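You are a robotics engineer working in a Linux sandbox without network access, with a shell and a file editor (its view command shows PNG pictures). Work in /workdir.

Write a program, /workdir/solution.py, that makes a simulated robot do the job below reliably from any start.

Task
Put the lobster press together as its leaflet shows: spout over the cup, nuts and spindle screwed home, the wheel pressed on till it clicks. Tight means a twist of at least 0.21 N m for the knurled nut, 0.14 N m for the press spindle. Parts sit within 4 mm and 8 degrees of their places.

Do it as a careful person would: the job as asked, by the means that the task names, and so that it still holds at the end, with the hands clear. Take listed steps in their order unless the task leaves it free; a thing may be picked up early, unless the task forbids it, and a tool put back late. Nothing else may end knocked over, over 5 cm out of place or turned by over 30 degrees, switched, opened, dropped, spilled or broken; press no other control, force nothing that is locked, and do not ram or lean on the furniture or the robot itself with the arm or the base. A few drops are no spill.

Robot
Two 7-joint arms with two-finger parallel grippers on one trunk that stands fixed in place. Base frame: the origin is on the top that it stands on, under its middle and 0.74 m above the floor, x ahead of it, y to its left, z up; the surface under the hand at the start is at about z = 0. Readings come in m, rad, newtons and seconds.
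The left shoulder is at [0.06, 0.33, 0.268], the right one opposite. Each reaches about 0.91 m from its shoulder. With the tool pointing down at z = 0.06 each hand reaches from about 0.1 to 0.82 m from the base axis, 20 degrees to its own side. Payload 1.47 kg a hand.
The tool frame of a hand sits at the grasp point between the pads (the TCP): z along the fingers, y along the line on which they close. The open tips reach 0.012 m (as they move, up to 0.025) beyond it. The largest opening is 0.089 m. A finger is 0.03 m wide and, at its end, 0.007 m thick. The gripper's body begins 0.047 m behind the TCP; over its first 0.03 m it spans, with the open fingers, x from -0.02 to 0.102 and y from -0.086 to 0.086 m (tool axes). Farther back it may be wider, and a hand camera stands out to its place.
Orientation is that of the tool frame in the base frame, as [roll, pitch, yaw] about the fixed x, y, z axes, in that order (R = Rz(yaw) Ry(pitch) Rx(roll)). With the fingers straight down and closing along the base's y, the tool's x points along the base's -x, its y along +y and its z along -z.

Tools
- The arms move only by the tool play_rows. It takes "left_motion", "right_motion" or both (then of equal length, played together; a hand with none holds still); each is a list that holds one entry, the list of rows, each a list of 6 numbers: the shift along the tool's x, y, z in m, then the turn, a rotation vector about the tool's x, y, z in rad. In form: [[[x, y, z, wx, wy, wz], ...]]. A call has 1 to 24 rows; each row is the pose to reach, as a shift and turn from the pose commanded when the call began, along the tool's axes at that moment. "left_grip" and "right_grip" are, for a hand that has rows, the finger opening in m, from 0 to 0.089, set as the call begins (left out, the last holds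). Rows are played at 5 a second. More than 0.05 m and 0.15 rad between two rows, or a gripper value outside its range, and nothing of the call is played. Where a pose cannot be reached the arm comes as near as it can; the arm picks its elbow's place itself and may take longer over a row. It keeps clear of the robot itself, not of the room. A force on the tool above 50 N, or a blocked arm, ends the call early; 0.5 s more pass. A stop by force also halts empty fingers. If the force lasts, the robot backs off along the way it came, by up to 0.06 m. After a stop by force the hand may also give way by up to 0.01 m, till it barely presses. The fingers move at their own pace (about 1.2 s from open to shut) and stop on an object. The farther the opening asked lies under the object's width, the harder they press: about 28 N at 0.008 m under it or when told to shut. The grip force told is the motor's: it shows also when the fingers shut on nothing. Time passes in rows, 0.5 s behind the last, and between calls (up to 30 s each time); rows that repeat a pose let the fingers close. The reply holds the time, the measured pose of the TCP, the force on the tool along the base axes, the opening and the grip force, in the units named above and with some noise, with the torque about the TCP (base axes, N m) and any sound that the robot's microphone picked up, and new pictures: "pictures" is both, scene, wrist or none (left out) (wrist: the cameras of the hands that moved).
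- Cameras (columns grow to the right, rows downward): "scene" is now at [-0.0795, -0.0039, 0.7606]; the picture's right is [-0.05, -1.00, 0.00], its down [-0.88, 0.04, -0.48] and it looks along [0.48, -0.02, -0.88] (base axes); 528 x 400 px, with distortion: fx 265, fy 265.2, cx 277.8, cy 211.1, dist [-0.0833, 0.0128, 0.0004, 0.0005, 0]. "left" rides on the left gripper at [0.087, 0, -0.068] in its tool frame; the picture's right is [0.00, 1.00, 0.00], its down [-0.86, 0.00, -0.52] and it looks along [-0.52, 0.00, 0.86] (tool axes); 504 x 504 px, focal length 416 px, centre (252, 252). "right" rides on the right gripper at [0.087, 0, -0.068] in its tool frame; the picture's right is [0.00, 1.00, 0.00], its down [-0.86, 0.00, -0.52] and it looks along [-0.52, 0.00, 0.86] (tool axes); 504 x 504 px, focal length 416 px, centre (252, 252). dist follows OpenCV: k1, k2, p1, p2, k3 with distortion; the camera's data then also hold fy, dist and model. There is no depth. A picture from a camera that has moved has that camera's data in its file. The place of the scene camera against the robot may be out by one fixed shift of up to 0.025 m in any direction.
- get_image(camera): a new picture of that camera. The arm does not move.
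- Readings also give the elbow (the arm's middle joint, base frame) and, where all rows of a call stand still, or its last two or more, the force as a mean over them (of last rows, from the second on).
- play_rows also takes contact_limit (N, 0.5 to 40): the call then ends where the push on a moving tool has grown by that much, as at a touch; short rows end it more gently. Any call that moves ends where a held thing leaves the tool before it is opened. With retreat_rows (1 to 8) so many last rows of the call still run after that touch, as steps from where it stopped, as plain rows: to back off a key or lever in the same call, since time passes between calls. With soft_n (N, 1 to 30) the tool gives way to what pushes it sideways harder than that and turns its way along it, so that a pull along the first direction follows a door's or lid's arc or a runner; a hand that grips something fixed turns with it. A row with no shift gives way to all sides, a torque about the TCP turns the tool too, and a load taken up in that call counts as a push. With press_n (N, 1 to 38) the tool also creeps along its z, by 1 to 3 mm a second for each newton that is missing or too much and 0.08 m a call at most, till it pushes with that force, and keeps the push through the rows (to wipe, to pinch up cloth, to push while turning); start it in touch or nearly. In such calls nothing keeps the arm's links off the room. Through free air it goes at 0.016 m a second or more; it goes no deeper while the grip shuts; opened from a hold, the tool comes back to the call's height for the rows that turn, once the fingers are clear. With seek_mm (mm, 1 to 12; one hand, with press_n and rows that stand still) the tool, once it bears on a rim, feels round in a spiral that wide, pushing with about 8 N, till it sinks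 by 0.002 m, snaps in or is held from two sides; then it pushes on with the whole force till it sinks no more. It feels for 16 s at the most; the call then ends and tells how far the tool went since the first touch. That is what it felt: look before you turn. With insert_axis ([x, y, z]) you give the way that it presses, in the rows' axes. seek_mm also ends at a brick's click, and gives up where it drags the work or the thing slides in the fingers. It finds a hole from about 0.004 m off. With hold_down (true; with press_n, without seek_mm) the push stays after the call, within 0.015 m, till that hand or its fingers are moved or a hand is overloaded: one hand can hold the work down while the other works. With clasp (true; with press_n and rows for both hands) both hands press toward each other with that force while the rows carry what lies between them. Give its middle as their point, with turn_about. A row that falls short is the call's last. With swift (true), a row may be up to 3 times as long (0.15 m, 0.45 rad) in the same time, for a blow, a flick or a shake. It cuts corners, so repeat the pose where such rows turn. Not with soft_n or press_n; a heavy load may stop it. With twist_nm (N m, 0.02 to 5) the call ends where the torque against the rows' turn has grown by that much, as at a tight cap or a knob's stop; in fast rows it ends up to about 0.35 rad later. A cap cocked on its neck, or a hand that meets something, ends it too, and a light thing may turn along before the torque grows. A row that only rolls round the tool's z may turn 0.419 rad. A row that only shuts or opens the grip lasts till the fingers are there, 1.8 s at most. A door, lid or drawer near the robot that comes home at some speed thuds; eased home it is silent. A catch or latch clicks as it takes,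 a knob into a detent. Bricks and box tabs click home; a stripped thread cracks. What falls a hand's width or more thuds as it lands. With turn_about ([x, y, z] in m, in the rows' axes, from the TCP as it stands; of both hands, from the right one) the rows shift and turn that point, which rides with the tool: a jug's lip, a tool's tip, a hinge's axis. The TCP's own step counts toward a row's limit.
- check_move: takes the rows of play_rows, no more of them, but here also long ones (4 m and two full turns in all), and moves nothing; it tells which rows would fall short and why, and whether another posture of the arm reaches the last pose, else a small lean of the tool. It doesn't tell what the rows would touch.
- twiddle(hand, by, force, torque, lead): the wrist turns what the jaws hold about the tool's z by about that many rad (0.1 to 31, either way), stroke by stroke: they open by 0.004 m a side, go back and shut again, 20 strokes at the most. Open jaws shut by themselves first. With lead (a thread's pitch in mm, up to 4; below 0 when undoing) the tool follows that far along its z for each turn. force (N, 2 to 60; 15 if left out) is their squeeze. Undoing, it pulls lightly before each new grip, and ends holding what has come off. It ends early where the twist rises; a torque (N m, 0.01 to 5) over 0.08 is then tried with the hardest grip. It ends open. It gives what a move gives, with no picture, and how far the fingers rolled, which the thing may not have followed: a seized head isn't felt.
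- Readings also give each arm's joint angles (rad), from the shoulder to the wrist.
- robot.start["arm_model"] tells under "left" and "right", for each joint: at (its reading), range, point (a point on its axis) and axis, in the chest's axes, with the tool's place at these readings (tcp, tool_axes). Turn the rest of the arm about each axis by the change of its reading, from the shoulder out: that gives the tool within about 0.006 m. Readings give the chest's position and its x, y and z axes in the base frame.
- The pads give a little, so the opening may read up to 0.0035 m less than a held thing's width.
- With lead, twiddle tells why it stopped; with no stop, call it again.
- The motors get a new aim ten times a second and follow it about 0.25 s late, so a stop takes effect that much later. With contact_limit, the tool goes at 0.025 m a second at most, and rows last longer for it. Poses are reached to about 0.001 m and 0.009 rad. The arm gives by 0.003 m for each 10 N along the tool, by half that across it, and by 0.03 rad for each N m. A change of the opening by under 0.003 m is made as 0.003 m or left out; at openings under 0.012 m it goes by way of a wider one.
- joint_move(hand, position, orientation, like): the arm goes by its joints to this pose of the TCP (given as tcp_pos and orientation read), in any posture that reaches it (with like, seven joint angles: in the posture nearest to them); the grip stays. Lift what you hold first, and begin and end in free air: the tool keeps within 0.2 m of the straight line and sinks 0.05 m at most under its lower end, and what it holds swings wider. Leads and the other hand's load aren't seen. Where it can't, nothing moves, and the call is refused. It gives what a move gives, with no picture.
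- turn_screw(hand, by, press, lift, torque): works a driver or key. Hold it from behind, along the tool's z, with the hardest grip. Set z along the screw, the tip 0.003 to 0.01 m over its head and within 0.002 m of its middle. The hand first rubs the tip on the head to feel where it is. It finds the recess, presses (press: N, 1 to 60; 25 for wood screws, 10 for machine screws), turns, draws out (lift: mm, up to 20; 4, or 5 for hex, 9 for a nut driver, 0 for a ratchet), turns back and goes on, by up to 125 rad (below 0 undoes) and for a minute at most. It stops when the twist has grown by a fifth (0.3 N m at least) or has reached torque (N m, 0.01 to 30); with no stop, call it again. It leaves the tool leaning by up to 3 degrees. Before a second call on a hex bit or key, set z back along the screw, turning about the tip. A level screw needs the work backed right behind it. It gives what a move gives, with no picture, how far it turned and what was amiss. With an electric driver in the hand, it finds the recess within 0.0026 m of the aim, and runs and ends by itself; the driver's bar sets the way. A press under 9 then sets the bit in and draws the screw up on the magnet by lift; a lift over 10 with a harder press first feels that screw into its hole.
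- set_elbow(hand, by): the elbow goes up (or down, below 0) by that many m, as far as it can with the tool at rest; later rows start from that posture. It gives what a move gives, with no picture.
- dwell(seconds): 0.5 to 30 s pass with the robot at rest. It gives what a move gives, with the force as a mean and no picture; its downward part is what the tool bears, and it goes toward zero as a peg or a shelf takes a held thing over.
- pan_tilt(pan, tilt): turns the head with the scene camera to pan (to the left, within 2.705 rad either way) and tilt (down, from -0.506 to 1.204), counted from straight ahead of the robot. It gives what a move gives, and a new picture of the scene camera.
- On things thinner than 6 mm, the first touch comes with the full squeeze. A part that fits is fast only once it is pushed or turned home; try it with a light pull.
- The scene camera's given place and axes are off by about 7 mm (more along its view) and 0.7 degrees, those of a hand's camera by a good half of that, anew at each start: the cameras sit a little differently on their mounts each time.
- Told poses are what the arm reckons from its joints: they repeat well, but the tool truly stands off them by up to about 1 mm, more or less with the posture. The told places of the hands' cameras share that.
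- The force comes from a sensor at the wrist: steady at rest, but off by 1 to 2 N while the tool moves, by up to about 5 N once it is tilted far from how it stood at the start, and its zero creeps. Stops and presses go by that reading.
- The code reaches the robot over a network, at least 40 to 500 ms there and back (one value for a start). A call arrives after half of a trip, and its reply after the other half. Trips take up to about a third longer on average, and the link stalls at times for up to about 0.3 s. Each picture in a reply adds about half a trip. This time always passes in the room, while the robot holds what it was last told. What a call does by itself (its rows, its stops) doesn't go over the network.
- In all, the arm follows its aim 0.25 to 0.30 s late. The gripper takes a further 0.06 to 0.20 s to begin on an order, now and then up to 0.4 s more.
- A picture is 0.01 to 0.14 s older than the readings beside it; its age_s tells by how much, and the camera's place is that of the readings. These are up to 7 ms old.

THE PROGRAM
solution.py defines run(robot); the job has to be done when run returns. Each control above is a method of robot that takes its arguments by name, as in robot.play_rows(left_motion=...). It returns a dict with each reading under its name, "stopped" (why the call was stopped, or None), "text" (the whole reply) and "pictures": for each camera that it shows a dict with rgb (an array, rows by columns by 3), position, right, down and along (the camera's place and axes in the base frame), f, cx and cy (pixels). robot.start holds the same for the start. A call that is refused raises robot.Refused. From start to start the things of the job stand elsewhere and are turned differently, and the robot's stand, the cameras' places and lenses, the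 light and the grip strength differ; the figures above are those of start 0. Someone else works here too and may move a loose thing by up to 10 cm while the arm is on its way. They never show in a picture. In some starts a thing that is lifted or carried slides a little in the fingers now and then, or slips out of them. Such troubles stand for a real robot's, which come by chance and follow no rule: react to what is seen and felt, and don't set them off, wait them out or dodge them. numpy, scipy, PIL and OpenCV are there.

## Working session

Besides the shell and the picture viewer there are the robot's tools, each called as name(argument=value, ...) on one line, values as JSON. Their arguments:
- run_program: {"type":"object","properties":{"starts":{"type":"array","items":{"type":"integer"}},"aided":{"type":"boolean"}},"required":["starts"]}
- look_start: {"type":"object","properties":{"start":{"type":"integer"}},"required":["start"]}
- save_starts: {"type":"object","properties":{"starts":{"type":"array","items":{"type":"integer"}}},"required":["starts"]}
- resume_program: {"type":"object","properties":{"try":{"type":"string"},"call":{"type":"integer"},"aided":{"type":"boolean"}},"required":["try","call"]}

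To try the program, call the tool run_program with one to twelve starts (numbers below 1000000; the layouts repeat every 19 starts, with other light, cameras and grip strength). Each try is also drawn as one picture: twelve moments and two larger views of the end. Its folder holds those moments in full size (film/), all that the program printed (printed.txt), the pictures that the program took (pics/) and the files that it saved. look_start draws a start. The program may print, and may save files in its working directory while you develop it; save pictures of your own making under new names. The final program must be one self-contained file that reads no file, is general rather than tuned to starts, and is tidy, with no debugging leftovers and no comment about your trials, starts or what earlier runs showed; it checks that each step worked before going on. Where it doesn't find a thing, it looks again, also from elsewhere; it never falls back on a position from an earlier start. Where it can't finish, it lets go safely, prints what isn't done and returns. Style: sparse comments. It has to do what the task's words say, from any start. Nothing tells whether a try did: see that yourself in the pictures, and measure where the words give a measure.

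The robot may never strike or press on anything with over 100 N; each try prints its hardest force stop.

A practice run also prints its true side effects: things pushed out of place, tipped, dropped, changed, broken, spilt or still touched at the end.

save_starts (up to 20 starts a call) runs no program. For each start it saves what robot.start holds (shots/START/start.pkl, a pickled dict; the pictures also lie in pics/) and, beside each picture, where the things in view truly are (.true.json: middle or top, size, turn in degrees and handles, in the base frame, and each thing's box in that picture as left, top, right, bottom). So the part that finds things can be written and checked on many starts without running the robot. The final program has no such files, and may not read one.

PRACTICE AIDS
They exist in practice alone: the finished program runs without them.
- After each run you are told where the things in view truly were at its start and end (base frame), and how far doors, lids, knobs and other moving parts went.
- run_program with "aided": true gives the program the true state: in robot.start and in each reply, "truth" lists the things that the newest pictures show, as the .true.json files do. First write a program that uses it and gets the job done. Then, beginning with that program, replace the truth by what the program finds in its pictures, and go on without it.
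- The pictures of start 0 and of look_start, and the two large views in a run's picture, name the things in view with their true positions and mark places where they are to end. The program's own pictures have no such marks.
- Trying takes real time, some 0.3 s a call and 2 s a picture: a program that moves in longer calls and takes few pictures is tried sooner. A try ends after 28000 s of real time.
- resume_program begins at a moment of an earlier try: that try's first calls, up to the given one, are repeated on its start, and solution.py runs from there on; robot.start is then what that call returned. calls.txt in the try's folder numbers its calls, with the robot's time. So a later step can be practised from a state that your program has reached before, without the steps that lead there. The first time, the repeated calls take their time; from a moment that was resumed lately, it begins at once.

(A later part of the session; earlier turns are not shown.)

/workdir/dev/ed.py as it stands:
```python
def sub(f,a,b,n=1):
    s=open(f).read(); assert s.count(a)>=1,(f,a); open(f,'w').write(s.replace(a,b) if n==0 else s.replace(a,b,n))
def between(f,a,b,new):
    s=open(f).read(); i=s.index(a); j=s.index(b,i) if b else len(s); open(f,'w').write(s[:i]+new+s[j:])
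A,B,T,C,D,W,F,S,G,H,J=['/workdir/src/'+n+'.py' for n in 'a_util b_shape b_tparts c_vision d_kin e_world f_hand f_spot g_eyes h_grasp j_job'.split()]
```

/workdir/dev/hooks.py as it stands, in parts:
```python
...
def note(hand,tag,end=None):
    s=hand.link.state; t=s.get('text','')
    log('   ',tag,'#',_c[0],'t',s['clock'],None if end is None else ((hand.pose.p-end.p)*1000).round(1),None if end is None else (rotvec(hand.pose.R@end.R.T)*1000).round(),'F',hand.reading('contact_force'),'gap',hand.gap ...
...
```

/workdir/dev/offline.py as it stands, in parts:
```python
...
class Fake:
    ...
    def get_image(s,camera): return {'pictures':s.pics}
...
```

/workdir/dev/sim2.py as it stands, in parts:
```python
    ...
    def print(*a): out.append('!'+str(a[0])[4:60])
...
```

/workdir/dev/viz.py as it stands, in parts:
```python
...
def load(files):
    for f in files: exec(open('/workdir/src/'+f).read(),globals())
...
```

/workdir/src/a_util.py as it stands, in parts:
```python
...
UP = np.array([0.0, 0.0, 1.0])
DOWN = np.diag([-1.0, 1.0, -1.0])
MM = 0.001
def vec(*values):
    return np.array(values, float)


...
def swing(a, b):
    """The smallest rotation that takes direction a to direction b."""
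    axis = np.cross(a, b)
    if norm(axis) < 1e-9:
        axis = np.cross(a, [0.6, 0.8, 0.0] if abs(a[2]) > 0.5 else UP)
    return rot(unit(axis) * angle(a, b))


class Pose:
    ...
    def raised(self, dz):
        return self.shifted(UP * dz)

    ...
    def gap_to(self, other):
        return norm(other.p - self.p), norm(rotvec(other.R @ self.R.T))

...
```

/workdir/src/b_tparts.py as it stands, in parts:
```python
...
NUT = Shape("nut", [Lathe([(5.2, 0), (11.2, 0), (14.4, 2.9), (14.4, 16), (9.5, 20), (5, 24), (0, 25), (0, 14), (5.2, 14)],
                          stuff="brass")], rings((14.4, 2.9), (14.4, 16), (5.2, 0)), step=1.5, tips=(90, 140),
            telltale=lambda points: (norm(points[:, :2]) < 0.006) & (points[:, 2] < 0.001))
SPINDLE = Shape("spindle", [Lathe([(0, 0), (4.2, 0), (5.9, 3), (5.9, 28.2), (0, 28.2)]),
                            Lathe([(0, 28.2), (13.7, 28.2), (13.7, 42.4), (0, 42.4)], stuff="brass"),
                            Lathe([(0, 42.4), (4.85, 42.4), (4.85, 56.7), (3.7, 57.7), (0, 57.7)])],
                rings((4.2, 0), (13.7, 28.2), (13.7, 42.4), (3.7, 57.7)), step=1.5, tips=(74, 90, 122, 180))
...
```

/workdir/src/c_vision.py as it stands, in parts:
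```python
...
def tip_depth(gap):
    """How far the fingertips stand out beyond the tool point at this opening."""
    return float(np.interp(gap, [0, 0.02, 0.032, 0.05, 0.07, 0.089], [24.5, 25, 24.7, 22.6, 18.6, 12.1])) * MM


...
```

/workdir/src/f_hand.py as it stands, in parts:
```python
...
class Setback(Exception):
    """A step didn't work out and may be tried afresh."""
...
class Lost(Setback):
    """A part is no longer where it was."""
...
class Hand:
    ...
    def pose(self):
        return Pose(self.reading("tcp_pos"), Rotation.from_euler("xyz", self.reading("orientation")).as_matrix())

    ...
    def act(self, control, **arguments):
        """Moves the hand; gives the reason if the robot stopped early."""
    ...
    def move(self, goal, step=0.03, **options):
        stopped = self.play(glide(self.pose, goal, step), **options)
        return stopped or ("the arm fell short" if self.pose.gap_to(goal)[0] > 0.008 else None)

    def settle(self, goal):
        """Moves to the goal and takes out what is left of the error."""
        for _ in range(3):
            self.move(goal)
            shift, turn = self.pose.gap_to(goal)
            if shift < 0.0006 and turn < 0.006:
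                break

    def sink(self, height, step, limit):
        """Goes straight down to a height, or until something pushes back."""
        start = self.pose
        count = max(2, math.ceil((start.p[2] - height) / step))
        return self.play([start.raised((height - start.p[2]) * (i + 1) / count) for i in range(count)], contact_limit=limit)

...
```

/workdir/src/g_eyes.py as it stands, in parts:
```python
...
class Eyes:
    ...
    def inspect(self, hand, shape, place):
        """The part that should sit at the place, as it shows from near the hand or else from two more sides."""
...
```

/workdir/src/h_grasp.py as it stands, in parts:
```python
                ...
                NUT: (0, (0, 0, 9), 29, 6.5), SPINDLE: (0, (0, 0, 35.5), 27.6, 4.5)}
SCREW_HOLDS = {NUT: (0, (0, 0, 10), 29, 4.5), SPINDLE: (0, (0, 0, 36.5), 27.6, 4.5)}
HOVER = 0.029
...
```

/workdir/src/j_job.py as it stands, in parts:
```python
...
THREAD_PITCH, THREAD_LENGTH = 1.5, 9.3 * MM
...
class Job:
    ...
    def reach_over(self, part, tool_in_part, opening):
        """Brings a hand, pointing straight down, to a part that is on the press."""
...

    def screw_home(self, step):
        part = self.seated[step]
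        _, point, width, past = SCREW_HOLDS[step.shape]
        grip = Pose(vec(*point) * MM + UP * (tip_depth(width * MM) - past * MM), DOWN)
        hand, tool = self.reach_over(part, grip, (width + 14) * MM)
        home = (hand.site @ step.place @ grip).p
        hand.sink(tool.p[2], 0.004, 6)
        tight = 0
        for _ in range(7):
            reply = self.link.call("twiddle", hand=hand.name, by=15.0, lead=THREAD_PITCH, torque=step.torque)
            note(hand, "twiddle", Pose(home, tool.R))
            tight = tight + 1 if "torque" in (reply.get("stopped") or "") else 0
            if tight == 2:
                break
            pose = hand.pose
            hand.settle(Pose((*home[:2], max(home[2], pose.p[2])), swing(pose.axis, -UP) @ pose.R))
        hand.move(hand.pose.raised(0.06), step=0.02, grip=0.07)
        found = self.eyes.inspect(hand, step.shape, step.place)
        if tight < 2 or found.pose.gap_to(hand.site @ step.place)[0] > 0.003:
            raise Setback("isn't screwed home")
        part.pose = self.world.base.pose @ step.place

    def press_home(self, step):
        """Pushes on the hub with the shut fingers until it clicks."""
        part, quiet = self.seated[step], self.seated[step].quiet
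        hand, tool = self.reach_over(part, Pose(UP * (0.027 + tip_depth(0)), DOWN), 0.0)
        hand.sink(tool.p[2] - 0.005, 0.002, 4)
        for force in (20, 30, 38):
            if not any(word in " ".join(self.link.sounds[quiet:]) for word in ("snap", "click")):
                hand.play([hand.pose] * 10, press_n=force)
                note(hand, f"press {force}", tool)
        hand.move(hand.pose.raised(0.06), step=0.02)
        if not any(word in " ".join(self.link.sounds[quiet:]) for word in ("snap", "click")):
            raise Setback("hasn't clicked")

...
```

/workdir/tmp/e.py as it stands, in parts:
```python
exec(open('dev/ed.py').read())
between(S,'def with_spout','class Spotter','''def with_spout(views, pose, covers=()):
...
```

```bash
cd /workdir && grep -h "twiddle #" runs/031_start7*/log.txt | cut -c1-200 | head -60
```

```text
    twiddle # 277 t 648.6 [0.2, 0.2, 5.5] [6.0, 10.0, 693.0] F [0.2, 0.4, 0.1] gap 43.9 ['fingers rolled: 14.992', 'strokes: 7']
    twiddle # 279 t 712.6 [-0.2, 0.7, 1.5] [12.0, 1.0, 1393.0] F [0.0, 0.0, 0.1] gap 43.9 ['fingers rolled: 14.992', 'strokes: 7']
    twiddle # 281 t 752.8 [0.1, 0.1, -0.2] [1.0, 7.0, 442.0] F [-0.1, 0.2, 0.2] gap 43.7 ['fingers rolled: 7.924', 'strokes: 5', 'stopped: the twist at the wrist rose to the torque asked for']
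    twiddle # 283 t 782.0 [-0.1, 0.3, -1.5] [-0.0, -1.0, 1423.0] F [0.1, 0.1, 0.0] gap 43.2 ['fingers rolled: 2.129', 'strokes: 4', 'stopped: the twist at the wrist rose to the torque asked for']
    twiddle # 314 t 887.5 [-0.1, 0.1, 4.5] [10.0, 14.0, -2440.0] F [0.4, 0.4, -0.1] gap 43.7 ['fingers rolled: 14.992', 'strokes: 6']
    twiddle # 316 t 942.4 [-0.3, 0.4, 1.2] [-11.0, -3.0, 1402.0] F [0.0, 0.3, -0.2] gap 42.3 ['fingers rolled: 14.992', 'strokes: 6']
    twiddle # 318 t 992.8 [0.1, 0.2, -1.1] [4.0, -4.0, 3069.0] F [0.0, 0.4, -0.6] gap 42.8 ['fingers rolled: 8.674', 'strokes: 5', 'stopped: the twist at the wrist rose to the torque asked for']
    twiddle # 320 t 1008.8 [-0.0, 0.0, 0.1] [-5.0, 3.0, -2693.0] F [0.2, 0.4, -0.7] gap 42.8 ['fingers rolled: 0.524', 'strokes: 2', 'stopped: the twist at the wrist rose to the torque asked for']
    twiddle # 351 t 1122.9 [0.5, -0.3, 5.7] [4.0, -18.0, 707.0] F [0.1, 0.4, -0.3] gap 41.6 ['fingers rolled: 14.992', 'strokes: 7']
    twiddle # 353 t 1177.4 [-0.3, 0.5, 1.9] [-13.0, -3.0, -1735.0] F [-0.1, 0.2, -0.2] gap 41.6 ['fingers rolled: 14.992', 'strokes: 6']
    twiddle # 355 t 1225.5 [0.2, -0.1, 0.4] [4.0, -12.0, 1011.0] F [0.1, 0.9, -0.6] gap 41.6 ['fingers rolled: 7.365', 'strokes: 5', 'stopped: the twist at the wrist rose to the torque asked for']
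    twiddle # 357 t 1239.4 [0.3, 0.3, 0.1] [-2.0, -1.0, 983.0] F [-0.4, 0.9, -0.5] gap 41.6 ['fingers rolled: 0.017', 'strokes: 2', 'stopped: the twist at the wrist rose to the torque asked for']
    twiddle # 282 t 561.2 [0.4, 0.1, 4.5] [-3.0, 8.0, 710.0] F [-0.4, 0.1, 0.3] gap 42.3 ['stops so far: 1', 'fingers rolled: 14.992', 'strokes: 6']
    twiddle # 284 t 624.2 [0.0, 0.3, 1.5] [-13.0, 0.0, 1422.0] F [-0.1, 0.3, 0.4] gap 42.3 ['stops so far: 1', 'fingers rolled: 14.992', 'strokes: 6']
    twiddle # 286 t 672.4 [-0.1, -0.2, -0.6] [-1.0, -7.0, 2790.0] F [-0.2, 0.4, 0.5] gap 42.3 ['stops so far: 1', 'fingers rolled: 7.889', 'strokes: 6', 'stopped: the twist at the wrist rose to the to
    twiddle # 288 t 685.9 [0.2, 0.1, -0.4] [-0.0, 6.0, 2775.0] F [-0.4, 0.2, 0.3] gap 42.3 ['stops so far: 1', 'fingers rolled: 0.017', 'strokes: 2', 'stopped: the twist at the wrist rose to the torqu
    twiddle # 373 t 921.8 [0.4, -0.3, 5.8] [-17.0, 6.0, 703.0] F [-0.9, -0.3, 0.3] gap 44.0 ['stops so far: 1', 'fingers rolled: 14.992', 'strokes: 7']
    twiddle # 375 t 976.4 [0.6, 0.4, 2.7] [-8.0, -13.0, -1726.0] F [-0.7, -0.4, 0.6] gap 44.0 ['stops so far: 1', 'fingers rolled: 14.992', 'strokes: 6']
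    twiddle # 377 t 1024.9 [0.3, -0.4, -0.2] [5.0, -2.0, 287.0] F [-0.6, -0.2, 0.1] gap 43.7 ['stops so far: 1', 'fingers rolled: 8.238', 'strokes: 5', 'stopped: the twist at the wrist rose to the tor
    twiddle # 379 t 1038.4 [0.3, -0.3, -0.6] [-2.0, 1.0, 277.0] F [-0.7, -0.3, 0.3] gap 42.8 ['stops so far: 1', 'fingers rolled: 0.0', 'strokes: 2', 'stopped: the twist at the wrist rose to the torqu
    twiddle # 412 t 1144.2 [-0.5, 0.6, 5.2] [11.0, 5.0, 699.0] F [-0.6, -0.1, 0.4] gap 41.7 ['stops so far: 1', 'fingers rolled: 14.992', 'strokes: 7']
    twiddle # 416 t 1202.2 [-0.6, 0.4, 1.7] [-0.0, -4.0, -1730.0] F [-0.5, -0.2, 0.5] gap 41.7 ['stops so far: 1', 'fingers rolled: 14.992', 'strokes: 6']
    twiddle # 419 t 1251.4 [0.4, 0.3, -0.2] [-9.0, 1.0, 945.0] F [-0.5, -0.1, 0.6] gap 41.7 ['stops so far: 1', 'fingers rolled: 7.365', 'strokes: 5', 'stopped: the twist at the wrist rose to the torq
    twiddle # 421 t 1264.9 [0.4, 0.1, -0.3] [-1.0, -3.0, 872.0] F [-0.3, -0.2, 0.3] gap 41.7 ['stops so far: 1', 'fingers rolled: 0.017', 'strokes: 2', 'stopped: the twist at the wrist rose to the tor
    twiddle # 295 t 612.4 [0.2, -0.6, 5.5] [-4.0, 12.0, -2445.0] F [0.3, -0.8, -0.2] gap 42.6 ['fingers rolled: 14.992', 'strokes: 6']
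    twiddle # 297 t 667.9 [0.2, -0.2, 1.5] [3.0, -5.0, 1399.0] F [0.4, -0.9, 0.2] gap 42.6 ['fingers rolled: 14.992', 'strokes: 6']
    twiddle # 299 t 716.1 [0.2, -0.5, -0.5] [8.0, -10.0, 2756.0] F [0.3, -0.8, 0.1] gap 42.9 ['fingers rolled: 8.779', 'strokes: 5', 'stopped: the twist at the wrist rose to the torque asked for']
    twiddle # 302 t 744.8 [0.4, -0.6, -0.2] [-2.0, 4.0, -2520.0] F [0.4, -0.9, 0.0] gap 42.9 ['fingers rolled: 2.129', 'strokes: 4', 'stopped: the twist at the wrist rose to the torque asked for']
    twiddle # 332 t 851.5 [0.1, -0.6, 4.8] [1.0, -14.0, 709.0] F [0.2, -0.6, 0.0] gap 44.1 ['fingers rolled: 14.992', 'strokes: 7']
    twiddle # 336 t 917.7 [-0.0, -0.2, 0.7] [-20.0, -7.0, 1420.0] F [0.0, -0.5, 0.0] gap 44.1 ['fingers rolled: 14.992', 'strokes: 7']
    twiddle # 338 t 957.7 [0.1, 0.4, -1.9] [1.0, 0.0, 655.0] F [0.2, -0.8, 0.0] gap 43.3 ['fingers rolled: 7.906', 'strokes: 5', 'stopped: the twist at the wrist rose to the torque asked for']
    twiddle # 340 t 972.9 [0.3, -0.6, -0.4] [-1.0, 0.0, 229.0] F [0.2, -1.0, 0.0] gap 43.7 ['fingers rolled: 0.384', 'strokes: 2', 'stopped: the twist at the wrist rose to the torque asked for']
    twiddle # 374 t 1081.5 [0.1, 0.0, 5.0] [19.0, -2.0, -2437.0] F [-0.6, -0.5, 0.0] gap 41.4 ['fingers rolled: 14.992', 'strokes: 6']
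    twiddle # 376 t 1144.9 [0.5, -0.1, 2.3] [-1.0, 6.0, -1734.0] F [-0.3, -0.2, 0.4] gap 41.4 ['fingers rolled: 14.992', 'strokes: 6']
    twiddle # 380 t 1186.0 [1.3, -1.0, -0.6] [-8.0, 2.0, -2078.0] F [-0.3, -0.3, 0.3] gap 41.4 ['fingers rolled: 6.789', 'strokes: 4', 'stopped: the twist at the wrist rose to the torque asked for']
    twiddle # 383 t 1200.5 [0.5, -0.1, -0.3] [4.0, 1.0, -2130.0] F [-0.3, -0.2, 0.4] gap 41.4 ['fingers rolled: 0.017', 'strokes: 2', 'stopped: the twist at the wrist rose to the torque asked for']
    twiddle # 294 t 569.8 [-0.4, 0.2, 5.9] [0.0, 7.0, 707.0] F [0.0, 0.0, 0.2] gap 44.1 ['fingers rolled: 14.992', 'strokes: 6']
    twiddle # 296 t 632.2 [-0.4, -0.2, 2.0] [7.0, 10.0, 1403.0] F [-0.1, -0.1, 0.4] gap 44.1 ['fingers rolled: 14.992', 'strokes: 6']
    twiddle # 298 t 680.2 [-0.3, 0.1, 0.5] [-7.0, 13.0, 2576.0] F [-0.1, 0.0, 0.5] gap 43.7 ['fingers rolled: 7.906', 'strokes: 6', 'stopped: the twist at the wrist rose to the torque asked for']
    twiddle # 300 t 697.4 [0.1, 0.1, -0.2] [1.0, 3.0, 2578.0] F [0.2, -0.2, 0.3] gap 42.9 ['fingers rolled: 0.995', 'strokes: 2', 'stopped: the twist at the wrist rose to the torque asked for']
    twiddle # 328 t 785.6 [-0.1, 0.1, 5.4] [8.0, -16.0, -2437.0] F [-0.1, -0.1, 0.6] gap 44.1 ['fingers rolled: 14.992', 'strokes: 6']
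    twiddle # 330 t 848.0 [-0.3, -0.3, 0.6] [15.0, -16.0, -1730.0] F [-0.3, -0.5, 0.7] gap 44.1 ['fingers rolled: 14.992', 'strokes: 6']
    twiddle # 332 t 896.0 [0.1, 0.0, -1.9] [8.0, -2.0, -670.0] F [-0.5, -0.1, 0.6] gap 43.7 ['fingers rolled: 7.889', 'strokes: 6', 'stopped: the twist at the wrist rose to the torque asked for']
    twiddle # 334 t 909.4 [0.2, 0.2, -0.0] [1.0, -3.0, -714.0] F [-0.7, -0.1, 0.2] gap 42.5 ['fingers rolled: 0.017', 'strokes: 2', 'stopped: the twist at the wrist rose to the torque asked for']
    twiddle # 368 t 1024.1 [-0.3, -0.1, 6.1] [19.0, -5.0, 710.0] F [0.5, 0.3, 0.5] gap 41.7 ['fingers rolled: 14.992', 'strokes: 7']
    twiddle # 370 t 1078.5 [-0.2, 0.1, 2.1] [7.0, 6.0, -1729.0] F [0.6, 0.5, 0.5] gap 41.7 ['fingers rolled: 14.992', 'strokes: 6']
    twiddle # 374 t 1127.9 [-0.4, 0.5, -0.4] [-5.0, 7.0, 1033.0] F [0.6, 0.7, 0.2] gap 41.7 ['fingers rolled: 7.191', 'strokes: 5', 'stopped: the twist at the wrist rose to the torque asked for']
    twiddle # 378 t 1143.3 [-0.2, 0.2, -0.6] [1.0, 1.0, 957.0] F [0.7, 0.4, 0.5] gap 41.7 ['fingers rolled: 0.017', 'strokes: 2', 'stopped: the twist at the wrist rose to the torque asked for']
```

```bash
cd /workdir && grep -v -E "  swing [0-9]+ None|jaws are shut" runs/031_start69/log.txt | awk '/# 484/{f=1} f' | cut -c1-260; ls runs/031_start69/film; python - <<'E'
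import pickle,numpy as np
for n in (62,63,64,65,66):
    c=pickle.load(open(f'/workdir/runs/031_start69/v{n:03d}.pkl','rb')); s=c['state']
    print(n,c['call'],s['left_tcp_pos'],s['left_orientation'],s['left_joint angles'],s['left_elbow'],s['right_tcp_pos'],s['right_elbow'])
E
```

```text
!! The nut: isn't screwed home. # 484
    twiddle # 491 t 971.3 [-1.7, 0.8, 19.4] [1.0, 1.0, -3.0] F [-0.6, 1.3, 1.4] gap 0.0 ['fingers rolled: 0.0', 'strokes: 0', 'stopped: the grip shut on nothing']
   inspect [0.7643, 0.667, 0.3735] 0.004 0.716 1.0 68
!! The nut: isn't screwed home. # 511
    twiddle # 519 t 1010.3 [-0.5, 1.2, 19.5] [-1.0, -2.0, -4.0] F [-1.0, 1.4, 1.9] gap 0.0 ['fingers rolled: 0.0', 'strokes: 0', 'stopped: the grip shut on nothing']
   inspect [0.7348, 0.3702, 0.1162] 0.003 0.757 1.0 69
!! The nut: isn't screwed home. # 537
    twiddle # 544 t 1049.4 [-0.5, 0.3, 19.6] [8.0, -4.0, -2.0] F [0.1, -0.1, 0.0] gap 0.0 ['fingers rolled: 0.0', 'strokes: 0', 'stopped: the grip shut on nothing']
   inspect [0.2804, -0.1632, 0.6165] 0.005 0.744 1.0 70
!! The nut: isn't screwed home. # 563
    twiddle # 570 t 1086.1 [1.0, 1.4, 19.6] [8.0, -1.0, -2.0] F [0.0, 0.3, -0.2] gap 0.0 ['stops so far: 1, the hardest at 50 N', 'stopped: the force on the tool passed its limit at 50 N (the readings are from after the stop); the commanded pose is now the mea
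   inspect [0.235, 0.2334, 0.5822] 0.005 0.765 1.0 71
!! The nut: isn't screwed home. # 589
    twiddle # 595 t 1121.9 [-0.2, -0.3, 19.8] [10.0, -2.0, -2.0] F [0.4, 0.3, -0.5] gap 0.0 ['stops so far: 1, the hardest at 50 N', 'fingers rolled: 0.0', 'strokes: 0', 'stopped: the grip shut on nothing']
   inspect [0.7012, -0.4927, 0.3569] 0.005 0.771 1.0 72
!! The nut: isn't screwed home. # 614
    twiddle # 622 t 1160.2 [-0.4, 0.2, 19.4] [7.0, -4.0, -3.0] F [0.2, 0.0, 0.1] gap 0.0 ['stops so far: 1, the hardest at 50 N', 'fingers rolled: 0.0', 'strokes: 0', 'stopped: the grip shut on nothing']
   inspect [0.0793, -0.712, 0.3786] 0.003 0.794 1.0 73
!! The nut: isn't screwed home. # 642
    twiddle # 650 t 1199.2 [-1.6, -0.8, 19.6] [0.0, -4.0, -1.0] F [-0.3, -0.7, 0.9] gap 0.0 ['stops so far: 1, the hardest at 50 N', 'fingers rolled: 0.0', 'strokes: 0', 'stopped: the grip shut on nothing']
   inspect [0.0524, -0.6203, 0.5344] 0.005 0.764 1.0 74
!! The nut: isn't screwed home. # 673
    twiddle # 680 t 1245.4 [0.8, -0.5, 19.7] [0.0, -5.0, -4.0] F [0.3, 0.1, 0.0] gap 0.0 ['stops so far: 1, the hardest at 50 N', 'fingers rolled: 0.0', 'strokes: 0', 'stopped: the grip shut on nothing']
   inspect [-0.2155, -0.2244, 0.1732] 0.003 0.736 1.0 75
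!! The nut: isn't screwed home. # 698
    twiddle # 706 t 1282.2 [-0.8, -1.5, 19.6] [-4.0, -7.0, 6.0] F [0.4, 0.0, 0.3] gap 0.0 ['stops so far: 1, the hardest at 50 N', 'fingers rolled: 0.0', 'strokes: 0', 'stopped: the grip shut on nothing']
   inspect [-0.3017, -0.0691, 0.5982] 0.005 0.738 1.0 76
!! The nut: isn't screwed home. # 730
!! Giving up: the nut could not be put in place. # 730
!! Not done: nut, nut, spindle, wheel. # 731
00_0s.png
01_30s.png
02_100s.png
03_142s.png
04_200s.png
05_279s.png
06_394s.png
07_545s.png
08_846s.png
09_991s.png
10_1158s.png
11_1317s.png
62 337 [0.2859, 0.0837, 0.2681] [-3.14, 0.009, -1.571] [0.806, -0.483, 0.023, 2.381, 0.003, 1.25, -0.745] [-0.003, 0.3942, 0.552] [0.4738, -0.4009, 0.4099] [0.0652, -0.3322, 0.5662]
63 366 [0.2854, 0.0852, 0.2685] [-3.14, -0.007, -1.409] [1.281, -0.543, -0.375, 2.389, -0.197, 1.262, -0.394] [0.0469, 0.44, 0.5438] [0.4738, -0.4009, 0.4099] [0.0652, -0.3322, 0.5662]
64 395 [0.2859, 0.0849, 0.2662] [-3.138, -0.005, -1.309] [1.168, -0.518, -0.283, 2.395, -0.148, 1.246, -0.344] [0.034, 0.4291, 0.547] [0.4738, -0.4009, 0.4099] [0.0652, -0.3322, 0.5662]
65 427 [0.2852, 0.0837, 0.2662] [-3.14, 0.005, -2.355] [1.211, -0.518, -0.314, 2.389, -0.168, 1.253, -1.367] [0.0391, 0.4309, 0.5472] [0.4738, -0.4009, 0.4099] [0.0652, -0.3322, 0.5662]
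66 457 [0.2851, 0.0841, 0.2657] [-3.142, 0.007, 3.129] [1.237, -0.529, -0.337, 2.395, -0.182, 1.251, -2.152] [0.0419, 0.435, 0.546] [0.4738, -0.4009, 0.4099] [0.0652, -0.3322, 0.5662]
```

```bash
cd /workdir && python - <<'E'
import pickle,numpy as np
for n in (62,63,64,65,66):
    c=pickle.load(open(f'/workdir/runs/031_start69/v{n:03d}.pkl','rb')); s=c['state']
    print(n,c['call'],s['left_finger_gap'],s['left_grip_force'])
print([ (j['range']) for j in s['arm_model']['left']['joints']] if 'joints' in s['arm_model']['left'] else s['arm_model']['left'])
E
cat src/d_kin.py; sed -n '396,404p' runs/031_start69/calls.txt
```

```text
62 337 0.0423 0.0
63 366 0.0697 0.0
64 395 0.0697 0.0
65 427 0.0697 0.0
66 457 0.0704 0.0
{'at': [0.42586, 0.11938, 0.24138, 1.43553, -0.02793, 1.59034, -2.47558], 'range': [[-3.05433, 3.05433], [-2.02458, 2.05949], [-3.05433, 3.05433], [-0.05236, 3.15905], [-3.05433, 3.05433], [-1.65806, 3.10669], [-3.05433, 3.05433]], 'point': [[0.06, 0.33, 0.0], [0.06, 0.33, 0.0], [0.0918, 0.3156, 0.291], [0.1327, 0.2833, 0.2849], [0.4024, 0.0746, 0.369], [0.4024, 0.0746, 0.369], [0.4621, 0.0277, 0.2719]], 'axis': [[0.0, 0.0, -1.0], [0.4131, 0.9107, 0.0], [-0.1084, 0.0492, -0.9929], [0.6172, 0.7863, -0.0285], [-0.7868, 0.6169, -0.0193], [0.617, 0.7869, -0.0005], [0.0004, 0.0003, 1.0]], 'slides': [False, False, False, False, False, False, False], 'tcp': [0.462, 0.0277, 0.1222], 'tool_axes': [[-1.0, -0.001, 0.0004], [-0.001, 1.0, -0.0003], [-0.0004, -0.0003, -1.0]]}

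# ---------------------------------------------------------------- arms

# Link, place at zero joint angles (from the foot of the right arm) and radius, in mm.
LINK_BALLS = np.array([
    (0, 0, 0, 40, 50), (0, 0, 0, 105, 50), (0, 0, 0, 170, 50), (0, 0, 0, 268, 52), (0, 0, 45, 268, 50),
    (1, 0, 80, 268, 53), (1, 0, 80, 330, 53), (1, 0, 80, 385, 53), (1, 0, 0, 385, 52),
    (2, 0, 0, 450, 48), (2, 12, 10, 510, 48), (2, 45, 15, 561, 52), (2, 52, -30, 561, 45),
    (3, 52, -80, 561, 48), (3, 15, -60, 605, 46), (3, -25, -40, 640, 46), (3, -25, 0, 650, 50),
    (3, -25, 0, 710, 48), (4, -25, 0, 765, 48), (4, -25, -45, 830, 39), (4, -25, -60, 903, 43),
    (5, -25, 0, 903, 45), (5, -101, 0, 895, 50), (5, -101, 0, 950, 43)], float)
TRUNK_BALLS = slice(0, 9)
WRIST_BALLS = slice(21, 24)


class Arm:
    def __init__(self, model, chest):
        self.limits = np.array(model["range"])
        self.axes, self.points = unit(np.array(model["axis"])), np.array(model["point"]) + chest
        R, t = self.frames(-np.array([model["at"]]))
        R, t = R[0], t[0]
        self.axes = np.einsum("jab,jb->ja", R, self.axes)
        self.points = np.einsum("jab,jb->ja", R, self.points) + t
        self.zero = Pose(t[6], R[6]) @ Pose(model["tcp"] + chest, np.array(model["tool_axes"]).T)
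        self.foot = self.points[0] * [1, 1, 0]
        self.side = np.sign(self.foot[1])
        self.link = LINK_BALLS[:, 0].astype(int)
        self.centres = LINK_BALLS[:, 1:4] * [MM, -self.side * MM, MM] + self.foot
        self.radii = LINK_BALLS[:, 4] * MM

    def frames(self, q):
        """Each link's displacement from its place at zero angles, for a batch of postures."""
        turns = rot((q[:, :, None] * self.axes).reshape(-1, 3)).reshape(-1, 7, 3, 3)
        shifts = self.points - np.einsum("njab,jb->nja", turns, self.points)
        for j in range(1, 7):
            shifts[:, j] = shifts[:, j - 1] + np.einsum("nab,nb->na", turns[:, j - 1], shifts[:, j])
            turns[:, j] = turns[:, j - 1] @ turns[:, j]
        return turns, shifts

    def tools(self, q):
        R, t = self.frames(q)
        return R[:, 6] @ self.zero.p + t[:, 6], R[:, 6] @ self.zero.R

    def tool(self, q):
        p, R = self.tools(q[None])
        return Pose(p[0], R[0])

    def balls(self, q):
        R, t = self.frames(q)
        return np.einsum("nkab,kb->nka", R[:, self.link], self.centres) + t[:, self.link]

    def solve(self, pose, seeds, hold_elbow=False, rounds=12):
        """Damped least squares from each seed; returns the postures and which of them are valid."""
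        q = np.array(seeds, float)
        for i in range(rounds + 1):
            R, t = self.frames(q)
            p = R[:, 6] @ self.zero.p + t[:, 6]
            miss = np.c_[pose.p - p, 0.3 * rotvec(pose.R @ (R[:, 6] @ self.zero.R).transpose(0, 2, 1))]
            if i == rounds or norm(miss).max() < 2e-5:
                break
            axes = np.einsum("njab,jb->nja", R, self.axes)
            points = np.einsum("njab,jb->nja", R, self.points) + t
            J = np.concatenate([np.cross(axes, p[:, None] - points), 0.3 * axes], 2)
            if hold_elbow:
                J[:, 2] = 0
            H = J.transpose(0, 2, 1) @ J + np.eye(6) * (1e-5 + 0.02 * norm(miss) ** 2)[:, None, None]
            step = (J @ np.linalg.solve(H, miss[:, :, None]))[:, :, 0]
            q += step / np.maximum(1, np.abs(step).max(1) / 0.6)[:, None]
        if hold_elbow:
            q[:, 0::2] = wrap(q[:, 0::2])
        return q, (norm(miss) < 3e-4) & (self.slack(q) > 0.03)

    def slack(self, q):
        return np.minimum(q - self.limits[:, 0], self.limits[:, 1] - q).min(-1)

    def postures(self, pose):
        """Elbow-up postures that reach the pose, spread over the elbow's swing."""
        swings = np.arange(-1.6, 1.61, 0.2)
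        d = pose.p - 0.25 * pose.axis - self.foot
        bearing = -self.side * math.atan2(d[1], d[0])
        seeds = np.tile(vec(0, -0.4, 0, 2.1, 0, 1.4, 0), (len(swings), 1))
        if norm(d[:2]) > 0.5:
            seeds[:, [1, 3]] = 0.5, 1.4
        seeds[:, 2], seeds[:, 0] = swings, bearing - swings
        x = np.einsum("nab,a->nb", self.tools(seeds)[1], pose.R[:, 0])
        seeds[:, 6] = np.arctan2(x[:, 1], x[:, 0]) * (self.axes[6] @ self.zero.axis)
        q, good = self.solve(pose, seeds, hold_elbow=True, rounds=20)
        return q[good]

    def follow(self, q, poses):
        """From q on, the postures that straight moves through the poses lead to, as far as the arm gets."""
        path = [q]
        for pose in poses:
            found, good = self.solve(pose, path[-1:])
            if not good[0]:
                break
            path.append(found[0])
396 835.6 s joint_move
397 837.1 s play_rows
398 838.2 s play_rows
399 839.2 s play_rows
400 840.4 s play_rows
401 841.5 s play_rows
402 843.1 s play_rows
403 845.3 s twiddle
404 846.4 s play_rows
```

View /workdir/runs/031_start69/film/08_846s.png

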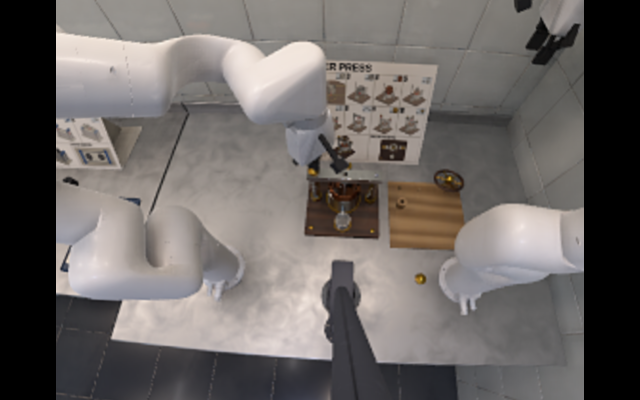

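```bash
cd /workdir && cat > solution.py <<'E'
import numpy as np
from PIL import Image
def show(tag,r):
    print(tag,r['left_tcp_pos'],r['left_orientation'],r['left_finger_gap'],r['left_contact_force'],r['left_joint angles'],r.get('stopped'))
    print('    ',[l for l in r.get('text','').split('\n') if not l.startswith(('left_','right_','clock','chest','head'))])
def run(robot):
    show('start',robot.start)
    r=robot.get_image(camera='left'); Image.fromarray(r['pictures']['left']['rgb']).save('a.png')
    r=robot.play_rows(left_motion=[[[0,0,0.0036*(i+1),0,0,0] for i in range(5)]],contact_limit=6); show('sunk',r)
    r=robot.get_image(camera='left'); Image.fromarray(r['pictures']['left']['rgb']).save('b.png')
    r=robot.twiddle(hand='left',by=3.0,lead=1.5,torque=0.31); show('tw',r)
    r=robot.get_image(camera='left'); Image.fromarray(r['pictures']['left']['rgb']).save('c.png')
E
```

```text
(no output)
```

resume_program(try="031_start69", call=401, aided=true)

```text
start 69: the program ran to its end; ended at 846 s after 5 calls; force stops 0; side effects: press nut is still touched; picture: runs/032_start69/film.png
truly, at the start (base frame, m): juice pot middle [0.281, 0.189, 0.033], turned 90.0 degrees; strainer basket middle [0.403, 0.323, 0.041], turned -60.0 degrees; press ram middle [0.201, 0.344, 0.049], turned -96.0 degrees; sauce cup middle [0.06, 0.182, 0.016], turned -81.0 degrees; column foot middle [0.269, -0.309, 0.017], turned 3.0 degrees; fluted column middle [0.335, -0.17, 0.058], turned -90.0 degrees; column foot middle [0.25, -0.45, 0.009], turned 104.0 degrees; fluted column middle [0.335, -0.23, 0.058], turned -90.0 degrees; press bridge middle [0.169, -0.25, 0.017], turned -90.0 degrees; knurled nut middle [0.226, -0.22, 0.021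], turned -138.0 degrees; knurled nut middle [0.058, -0.215, 0.013], turned 136.0 degrees; press spindle middle [0.392, -0.005, 0.029], turned 153.0 degrees; hand wheel middle [0.375, -0.332, 0.02], turned 71.0 degrees; lobster press leaflet middle [0.529, -0.028, 0.133], turned -89.0 degrees; parts board middle [0.255, -0.25, 0.019], turned -90.0 degrees
truly, at the end (base frame, m): juice pot middle [0.271, 0.004, 0.053], turned -91.0 degrees; strainer basket middle [0.286, 0.004, 0.065], turned -79.0 degrees; press ram middle [0.286, 0.005, 0.077], turned -99.0 degrees; sauce cup middle [0.205, 0.003, 0.036], turned -21.0 degrees; column foot middle [0.286, -0.076, 0.029], turned -87.0 degrees; fluted column middle [0.286, 0.084, 0.088], turned -120.0 degrees; column foot middle [0.286, 0.085, 0.029], turned -176.0 degrees; fluted column middle [0.286, -0.076, 0.088], turned -58.0 degrees; press bridge middle [0.286, 0.005, 0.147], turned -90.0 degrees; knurled nut middle [0.286, 0.084, 0.169], turned 30.0 degrees; knurled nut middle [0.058, -0.215, 0.013], turned 136.0 degrees; press spindle middle [0.392, -0.005, 0.029], turned 153.0 degrees; hand wheel middle [0.375, -0.332, 0.02], turned 71.0 degrees; lobster press leaflet middle [0.529, -0.028, 0.133], turned -89.0 degrees; parts board middle [0.255, -0.25, 0.019], turned -90.0 degrees
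start [0.2865, 0.084, 0.2132] [3.14, 0.0, -2.356] 0.0428 [-0.2, 0.4, 0.3] [1.225, -0.478, -0.361, 2.51, -0.183, 1.093, -1.368] None
     ["left joints allow a turn about the tool's z of: [2.618, -5.411]"]
sunk [0.2862, 0.0844, 0.1952] [3.14, 0.0, -2.356] 0.0428 [-0.1, 0.5, 0.0] [1.222, -0.459, -0.368, 2.548, -0.185, 1.033, -1.37] None
     ["left joints allow a turn about the tool's z of: [2.443, -5.411]"]
tw [0.285, 0.086, 0.2059] [3.14, 0.0, -2.356] 0.0 [-0.3, 0.7, 1.2] [1.218, -0.48, -0.36, 2.532, -0.185, 1.072, -1.37] the grip shut on nothing
     ['fingers rolled: 0.0', 'strokes: 0', 'stopped: the grip shut on nothing']
```

```bash
cd /workdir/runs/032_start69 && ls; python - <<'E'
from PIL import Image
ims=[Image.open(f'{n}.png') for n in 'abc']
o=Image.new('RGB',(504*3,504))
for i,m in enumerate(ims): o.paste(m,(504*i,0))
o.save('/workdir/tmp/o.png')
E
```

```text
a.png
b.png
c.png
calls.txt
film
film.png
pics
printed.txt
solution.py
```

View /workdir/tmp/o.png

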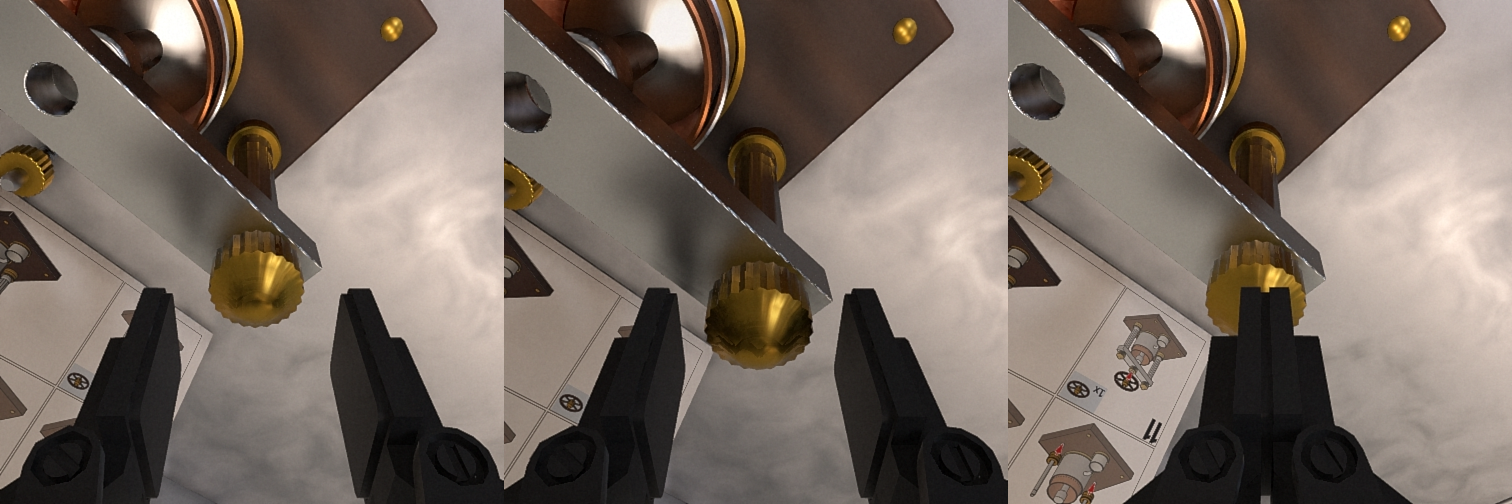

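```bash
cd /workdir && cat > solution.py <<'E'
import numpy as np
from PIL import Image
def show(tag,r):
    print(tag,r['clock'],r['left_tcp_pos'],r['left_orientation'],r['left_finger_gap'],r['left_contact_force'],r['left_joint angles'],r.get('stopped'))
    print('    ',[l for l in r.get('text','').split('\n') if not l.startswith(('left_','right_','clock','chest','head'))])
def run(robot):
    show('start',robot.start)
    for k in range(6):
        r=robot.twiddle(hand='left',by=2.5 if k else 15.0,lead=1.5,torque=0.31); show('tw',r)
E
```

```text
(no output)
```

resume_program(try="031_start69", call=343)

```text
start 69: the program ran to its end; ended at 770 s after 6 calls; force stops 0; side effects: none; picture: runs/033_start69/film.png
truly, at the start (base frame, m): juice pot middle [0.281, 0.189, 0.033], turned 90.0 degrees; strainer basket middle [0.403, 0.323, 0.041], turned -60.0 degrees; press ram middle [0.201, 0.344, 0.049], turned -96.0 degrees; sauce cup middle [0.06, 0.182, 0.016], turned -81.0 degrees; column foot middle [0.269, -0.309, 0.017], turned 3.0 degrees; fluted column middle [0.335, -0.17, 0.058], turned -90.0 degrees; column foot middle [0.25, -0.45, 0.009], turned 104.0 degrees; fluted column middle [0.335, -0.23, 0.058], turned -90.0 degrees; press bridge middle [0.169, -0.25, 0.017], turned -90.0 degrees; knurled nut middle [0.226, -0.22, 0.021], turned -138.0 degrees; knurled nut middle [0.058, -0.215, 0.013], turned 136.0 degrees; press spindle middle [0.392, -0.005, 0.029], turned 153.0 degrees; hand wheel middle [0.375, -0.332, 0.02], turned 71.0 degrees; lobster press leaflet middle [0.529, -0.028, 0.133], turned -89.0 degrees; parts board middle [0.255, -0.25, 0.019], turned -90.0 degrees
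truly, at the end (base frame, m): juice pot middle [0.271, 0.004, 0.053], turned -91.0 degrees; strainer basket middle [0.286, 0.004, 0.065], turned -79.0 degrees; press ram middle [0.286, 0.005, 0.077], turned -99.0 degrees; sauce cup middle [0.205, 0.003, 0.036], turned -21.0 degrees; column foot middle [0.286, -0.076, 0.029], turned -87.0 degrees; fluted column middle [0.286, 0.084, 0.088], turned -120.0 degrees; column foot middle [0.286, 0.085, 0.029], turned -176.0 degrees; fluted column middle [0.286, -0.076, 0.088], turned -58.0 degrees; press bridge middle [0.286, 0.005, 0.147], turned -90.0 degrees; knurled nut middle [0.286, 0.084, 0.171], turned 91.0 degrees; knurled nut middle [0.058, -0.215, 0.013], turned 136.0 degrees; press spindle middle [0.392, -0.005, 0.029], turned 153.0 degrees; hand wheel middle [0.375, -0.332, 0.02], turned 71.0 degrees; lobster press leaflet middle [0.529, -0.028, 0.133], turned -89.0 degrees; parts board middle [0.255, -0.25, 0.019], turned -90.0 degrees
start 618.1 [0.2859, 0.0842, 0.1949] [-3.14, 0.0, -1.571] 0.0423 [0.0, 0.3, 0.3] [0.801, -0.429, 0.026, 2.555, 0.01, 1.014, -0.752] None
     ["left joints allow a turn about the tool's z of: [3.316, -4.538]"]
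tw 672.7 [0.2861, 0.0838, 0.1962] [3.133, 0.005, 2.269] 0.0423 [0.1, 0.3, 0.5] [1.592, -0.567, -0.691, 2.539, -0.408, 1.091, -2.836] None
     ['fingers rolled: 14.992', 'strokes: 6']
tw 689.0 [0.2858, 0.0841, 0.1956] [3.133, 0.002, 1.883] 0.0423 [0.1, 0.4, 0.4] [1.847, -0.717, -0.895, 2.52, -0.595, 1.187, -3.06] None
     ['fingers rolled: 2.496', 'strokes: 2']
tw 713.1 [0.2854, 0.0842, 0.1966] [3.133, 0.003, 2.529] 0.0423 [0.0, 0.9, 0.3] [1.843, -0.71, -0.887, 2.519, -0.588, 1.19, -2.417] None
     ['fingers rolled: 2.496', 'strokes: 3']
tw 729.4 [0.286, 0.0839, 0.1963] [3.133, 0.003, 2.147] 0.0423 [0.3, 0.7, 0.2] [1.71, -0.625, -0.789, 2.531, -0.489, 1.127, -2.889] None
     ['fingers rolled: 2.496', 'strokes: 2']
tw 753.6 [0.2857, 0.0841, 0.1964] [3.135, 0.011, 2.794] 0.0423 [-0.2, 0.5, 0.5] [1.679, -0.609, -0.763, 2.534, -0.468, 1.119, -2.258] None
     ['fingers rolled: 2.496', 'strokes: 3']
tw 769.8 [0.2859, 0.084, 0.1966] [3.134, 0.007, 2.405] 0.0423 [0.1, 0.6, 0.2] [1.663, -0.602, -0.75, 2.534, -0.456, 1.114, -2.658] None
     ['fingers rolled: 2.496', 'strokes: 2']
```

```bash
cd /workdir && python - <<'E'
exec(open('dev/ed.py').read())
between(J,"    def screw_home(self, step):","    def press_home",'''    def screw_home(self, step):
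        part = self.seated[step]
        point, width, past = SCREW_HOLDS[step.shape]
        grip = Pose(vec(*point) * MM + UP * (tip_depth(width * MM) - past * MM), DOWN)
        hand, tool = self.reach_over(part, grip, (width + 14) * MM)
        home, stops = (hand.site @ step.place @ grip).p, []
        hand.sink(home[2] + 0.004, 0.004, 6)
        for height in (0.004, 0.004, *[0.0012] * 5):
            hand.settle(Pose(home + height * UP, swing(hand.pose.axis, -UP) @ hand.pose.R))
            stops.append(hand.act("twiddle", hand=hand.name, by=15.0, lead=THREAD_PITCH, torque=step.torque) or "")
            note(hand, "twiddle", Pose(home, tool.R))
            tight, missed = ["torque" in stop for stop in stops[-2:]] == [True, True], "nothing" in stops[-1]
            if tight or missed:
                break
        hand.move(hand.pose.raised(0.06), step=0.02, grip=0.07)
        found = self.eyes.inspect(hand, step.shape, step.place)
        if missed and found.score < 0.45:
            self.world.placed.remove(self.seated.pop(step))
            raise Lost(step.shape, home, "has come off")
        if not tight or found.pose.gap_to(hand.site @ step.place)[0] > 0.003:
            raise Setback("isn't screwed home")
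        part.pose = self.world.base.pose @ step.place

''')
sub(H,"SCREW_HOLDS = {NUT: (0, (0, 0, 10), 29, 4.5), SPINDLE: (0, (0, 0, 36.5), 27.6, 4.5)}","SCREW_HOLDS = {NUT: ((0, 0, 10), 29, 4.5), SPINDLE: ((0, 0, 36.5), 27.6, 4.5)}")
E
grep -v -E "  swing [0-9]+ None|TRUE|inhand" runs/031_start91/log.txt | awk '/== bridge/{f=1} f' | cut -c1-330 | head -22; grep -h -E "!!|REFUSED|call [0-9]|travel|unsteady|sought|freed" runs/031_start*/log.txt | grep -v screwed | cut -c1-220
```

```text
== bridge right cost 2.043 lean 0.0 True # 225
   confirm [0.1, -0.2, 1.4] 0.851 [0.8509] 0.174 0.909 43
  call 233 right hand out of reach, approached as far as the arm can: row 6 (row 6: the arm would meet the robot's body; short by 0.012 m and 0.0 rad)
!! The bridge: the hand met something. # 234
== bridge left cost 2.129 lean 0.35 True # 234
   confirm [-0.1, 2.0, 0.6] 0.867 [0.8987] 0.177 0.65 44
   confirm [0.0525, -0.0888, -0.283] 0.536 [0.8924, 0.0978] 0.18 0.69 45
!! The bridge: is no longer where it was. # 246
  search views 46 48 cpu 8.21 t 552.3 [('bridge', [196.9, -123.7, 9.1], 0.001, 0.685)] missing []
== bridge left cost 0.217 lean 0.0 True # 259
   confirm [-0.6482, 0.001, -0.5925] 0.801 [0.801] 0.0 0.891 49
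   confirm [-0.1124, 0.0525, -0.1614] 0.741 [0.788, 0.6857] 0.001 0.882 50
    gripped # 268 t 572.5 [0.4, -0.2, -0.1] [2.0, 4.0, 7.0] F [-0.5, 0.0, 0.3] gap 30.0 []
    entered # 276 t 586.0 [-0.1, -0.4, 19.6] [-2.0, 5.0, 2.0] F [0.0, 0.1, -2.4] gap 30.0 []
    slid # 278 t 589.6 [0.5, -0.2, 0.2] [-2.0, 5.0, 2.0] F [-0.2, 0.0, -2.2] gap 30.0 ['stopped in row 6']
   inspect [0.1359, -0.2837, 0.236] 0.007 0.771 0.843 52
== nut left cost 0.5 lean 0.0 True # 281
   confirm [-0.3272, -0.6988, 0.3423] 0.779 [0.7788] 0.0 1.0 53
   confirm [0.1604, -0.1344, 0.0558] 0.726 [0.7554, 0.685] 0.0 1.0 54
    gripped # 289 t 607.7 [-0.1, 0.2, 0.5] [-2.0, 6.0, 4.0] F [0.1, -0.6, 0.9] gap 28.8 []
    entered # 300 t 628.4 [0.1, 0.4, -1.3] [-2.0, 2.0, -1.0] F [-0.5, 0.2, 0.4] gap 28.8 ['stopped in row 6']
   inspect [-0.0724, -0.7006, -0.1576] 0.001 0.767 1.0 56
!! The foot: the foot had to be set down elsewhere first. # 179
!! The foot: is no longer where it was. # 186
  call 292 play_rows t 539.1 stopped in row 4 (left hand): it sank and bears again, or is held from two sides; the commanded pose is now the measured one None
    freed # 292 t 539.1 [-0.2, 0.6, 0.6] [1.0, 4.0, 1.0] F [0.0, 0.2, -2.1] gap 30.0 ['the left tool went since the first touch: [-0.0009, 0.0008, -0.018]', 'stopped in row 4 (left hand): it sank and bears again, or is h
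  call 452 play_rows t 1261.1 None snap
!! The press is put together. # 462
!! The basket: is no longer where it was. # 89
  call 129 play_rows t 248.6 stopped in row 6 (left hand): the held thing left the tool; the commanded pose is now the measured one None
!! The ram: slipped out of the fingers. # 129
  call 201 play_rows t 379.3 stopped in row 6 (right hand): the held thing left the tool; the commanded pose is now the measured one None
!! The foot: slipped out of the fingers. # 201
  call 231 right hand out of reach, approached as far as the arm can: row 16 (row 16: the arm would meet the robot's body; short by 0.005 m and 0.0 rad)
!! Giving up: the nut could not be put in place. # 730
!! Not done: nut, nut, spindle, wheel. # 731
  REFUSED 164 joint_move joint_move was refused (it found no way there; nothing moved)
  call 389 play_rows t 1297.6 None snap
!! The press is put together. # 399
  call 178 play_rows t 327.5 stopped in row 6 (right hand): the arm was blocked (upper arm on something outside); the commanded pose is now the measured one None
  call 303 joint_move t 716.1 stopped (left hand): the held thing left the tool; the commanded pose is now the measured one thud
!! The nut: slipped out of the fingers. # 303
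!! The nut: lies otherwise than it seemed. # 315
!! The nut: is no longer where it was. # 319
!! The nut: the nut had to be set down elsewhere first. # 346
  call 367 left hand out of reach, approached as far as the arm can: row 4 (row 4: the arm is stretched; short by 0.007 m and 0.0 rad)
  call 456 play_rows t 1319.3 None snap
!! The press is put together. # 466
!! The cup: is no longer where it was. # 41
  call 415 play_rows t 1253.4 None snap
!! The press is put together. # 425
!! The foot: is no longer where it was. # 133
  call 411 play_rows t 1193.2 None snap
!! The press is put together. # 421
  call 402 play_rows t 1224.2 None snap
!! The press is put together. # 412
!! The cup: is no longer where it was. # 70
!! The foot: the foot had to be set down elsewhere first. # 219
  call 469 play_rows t 1329.3 None snap
!! The press is put together. # 479
  call 44 play_rows t 120.8 stopped in row 5 (left hand): the held thing left the tool; the commanded pose is now the measured one None
!! The foot: slipped out of the fingers. # 44
  call 272 right hand out of reach, approached as far as the arm can: row 4 (row 4: the arm is stretched; short by 0.013 m and 0.0 rad)
  call 413 play_rows t 1296.4 None snap
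!! The press is put together. # 423
  travel 32 room 7.232 cpu 0.059
!! The bridge: is no longer where it was. # 246
  call 432 play_rows t 1252.5 None snap
!! The press is put together. # 442
  call 233 right hand out of reach, approached as far as the arm can: row 6 (row 6: the arm would meet the robot's body; short by 0.012 m and 0.0 rad)
!! The bridge: the hand met something. # 234
!! The bridge: is no longer where it was. # 246
  call 430 play_rows t 1357.4 None snap
!! The press is put together. # 440
!! The foot: is no longer where it was. # 157
!! The nut: the wheel had to be set down elsewhere first. # 319
!! The nut: is no longer where it was. # 324
  call 438 play_rows t 1238.9 None snap
!! The press is put together. # 448
```

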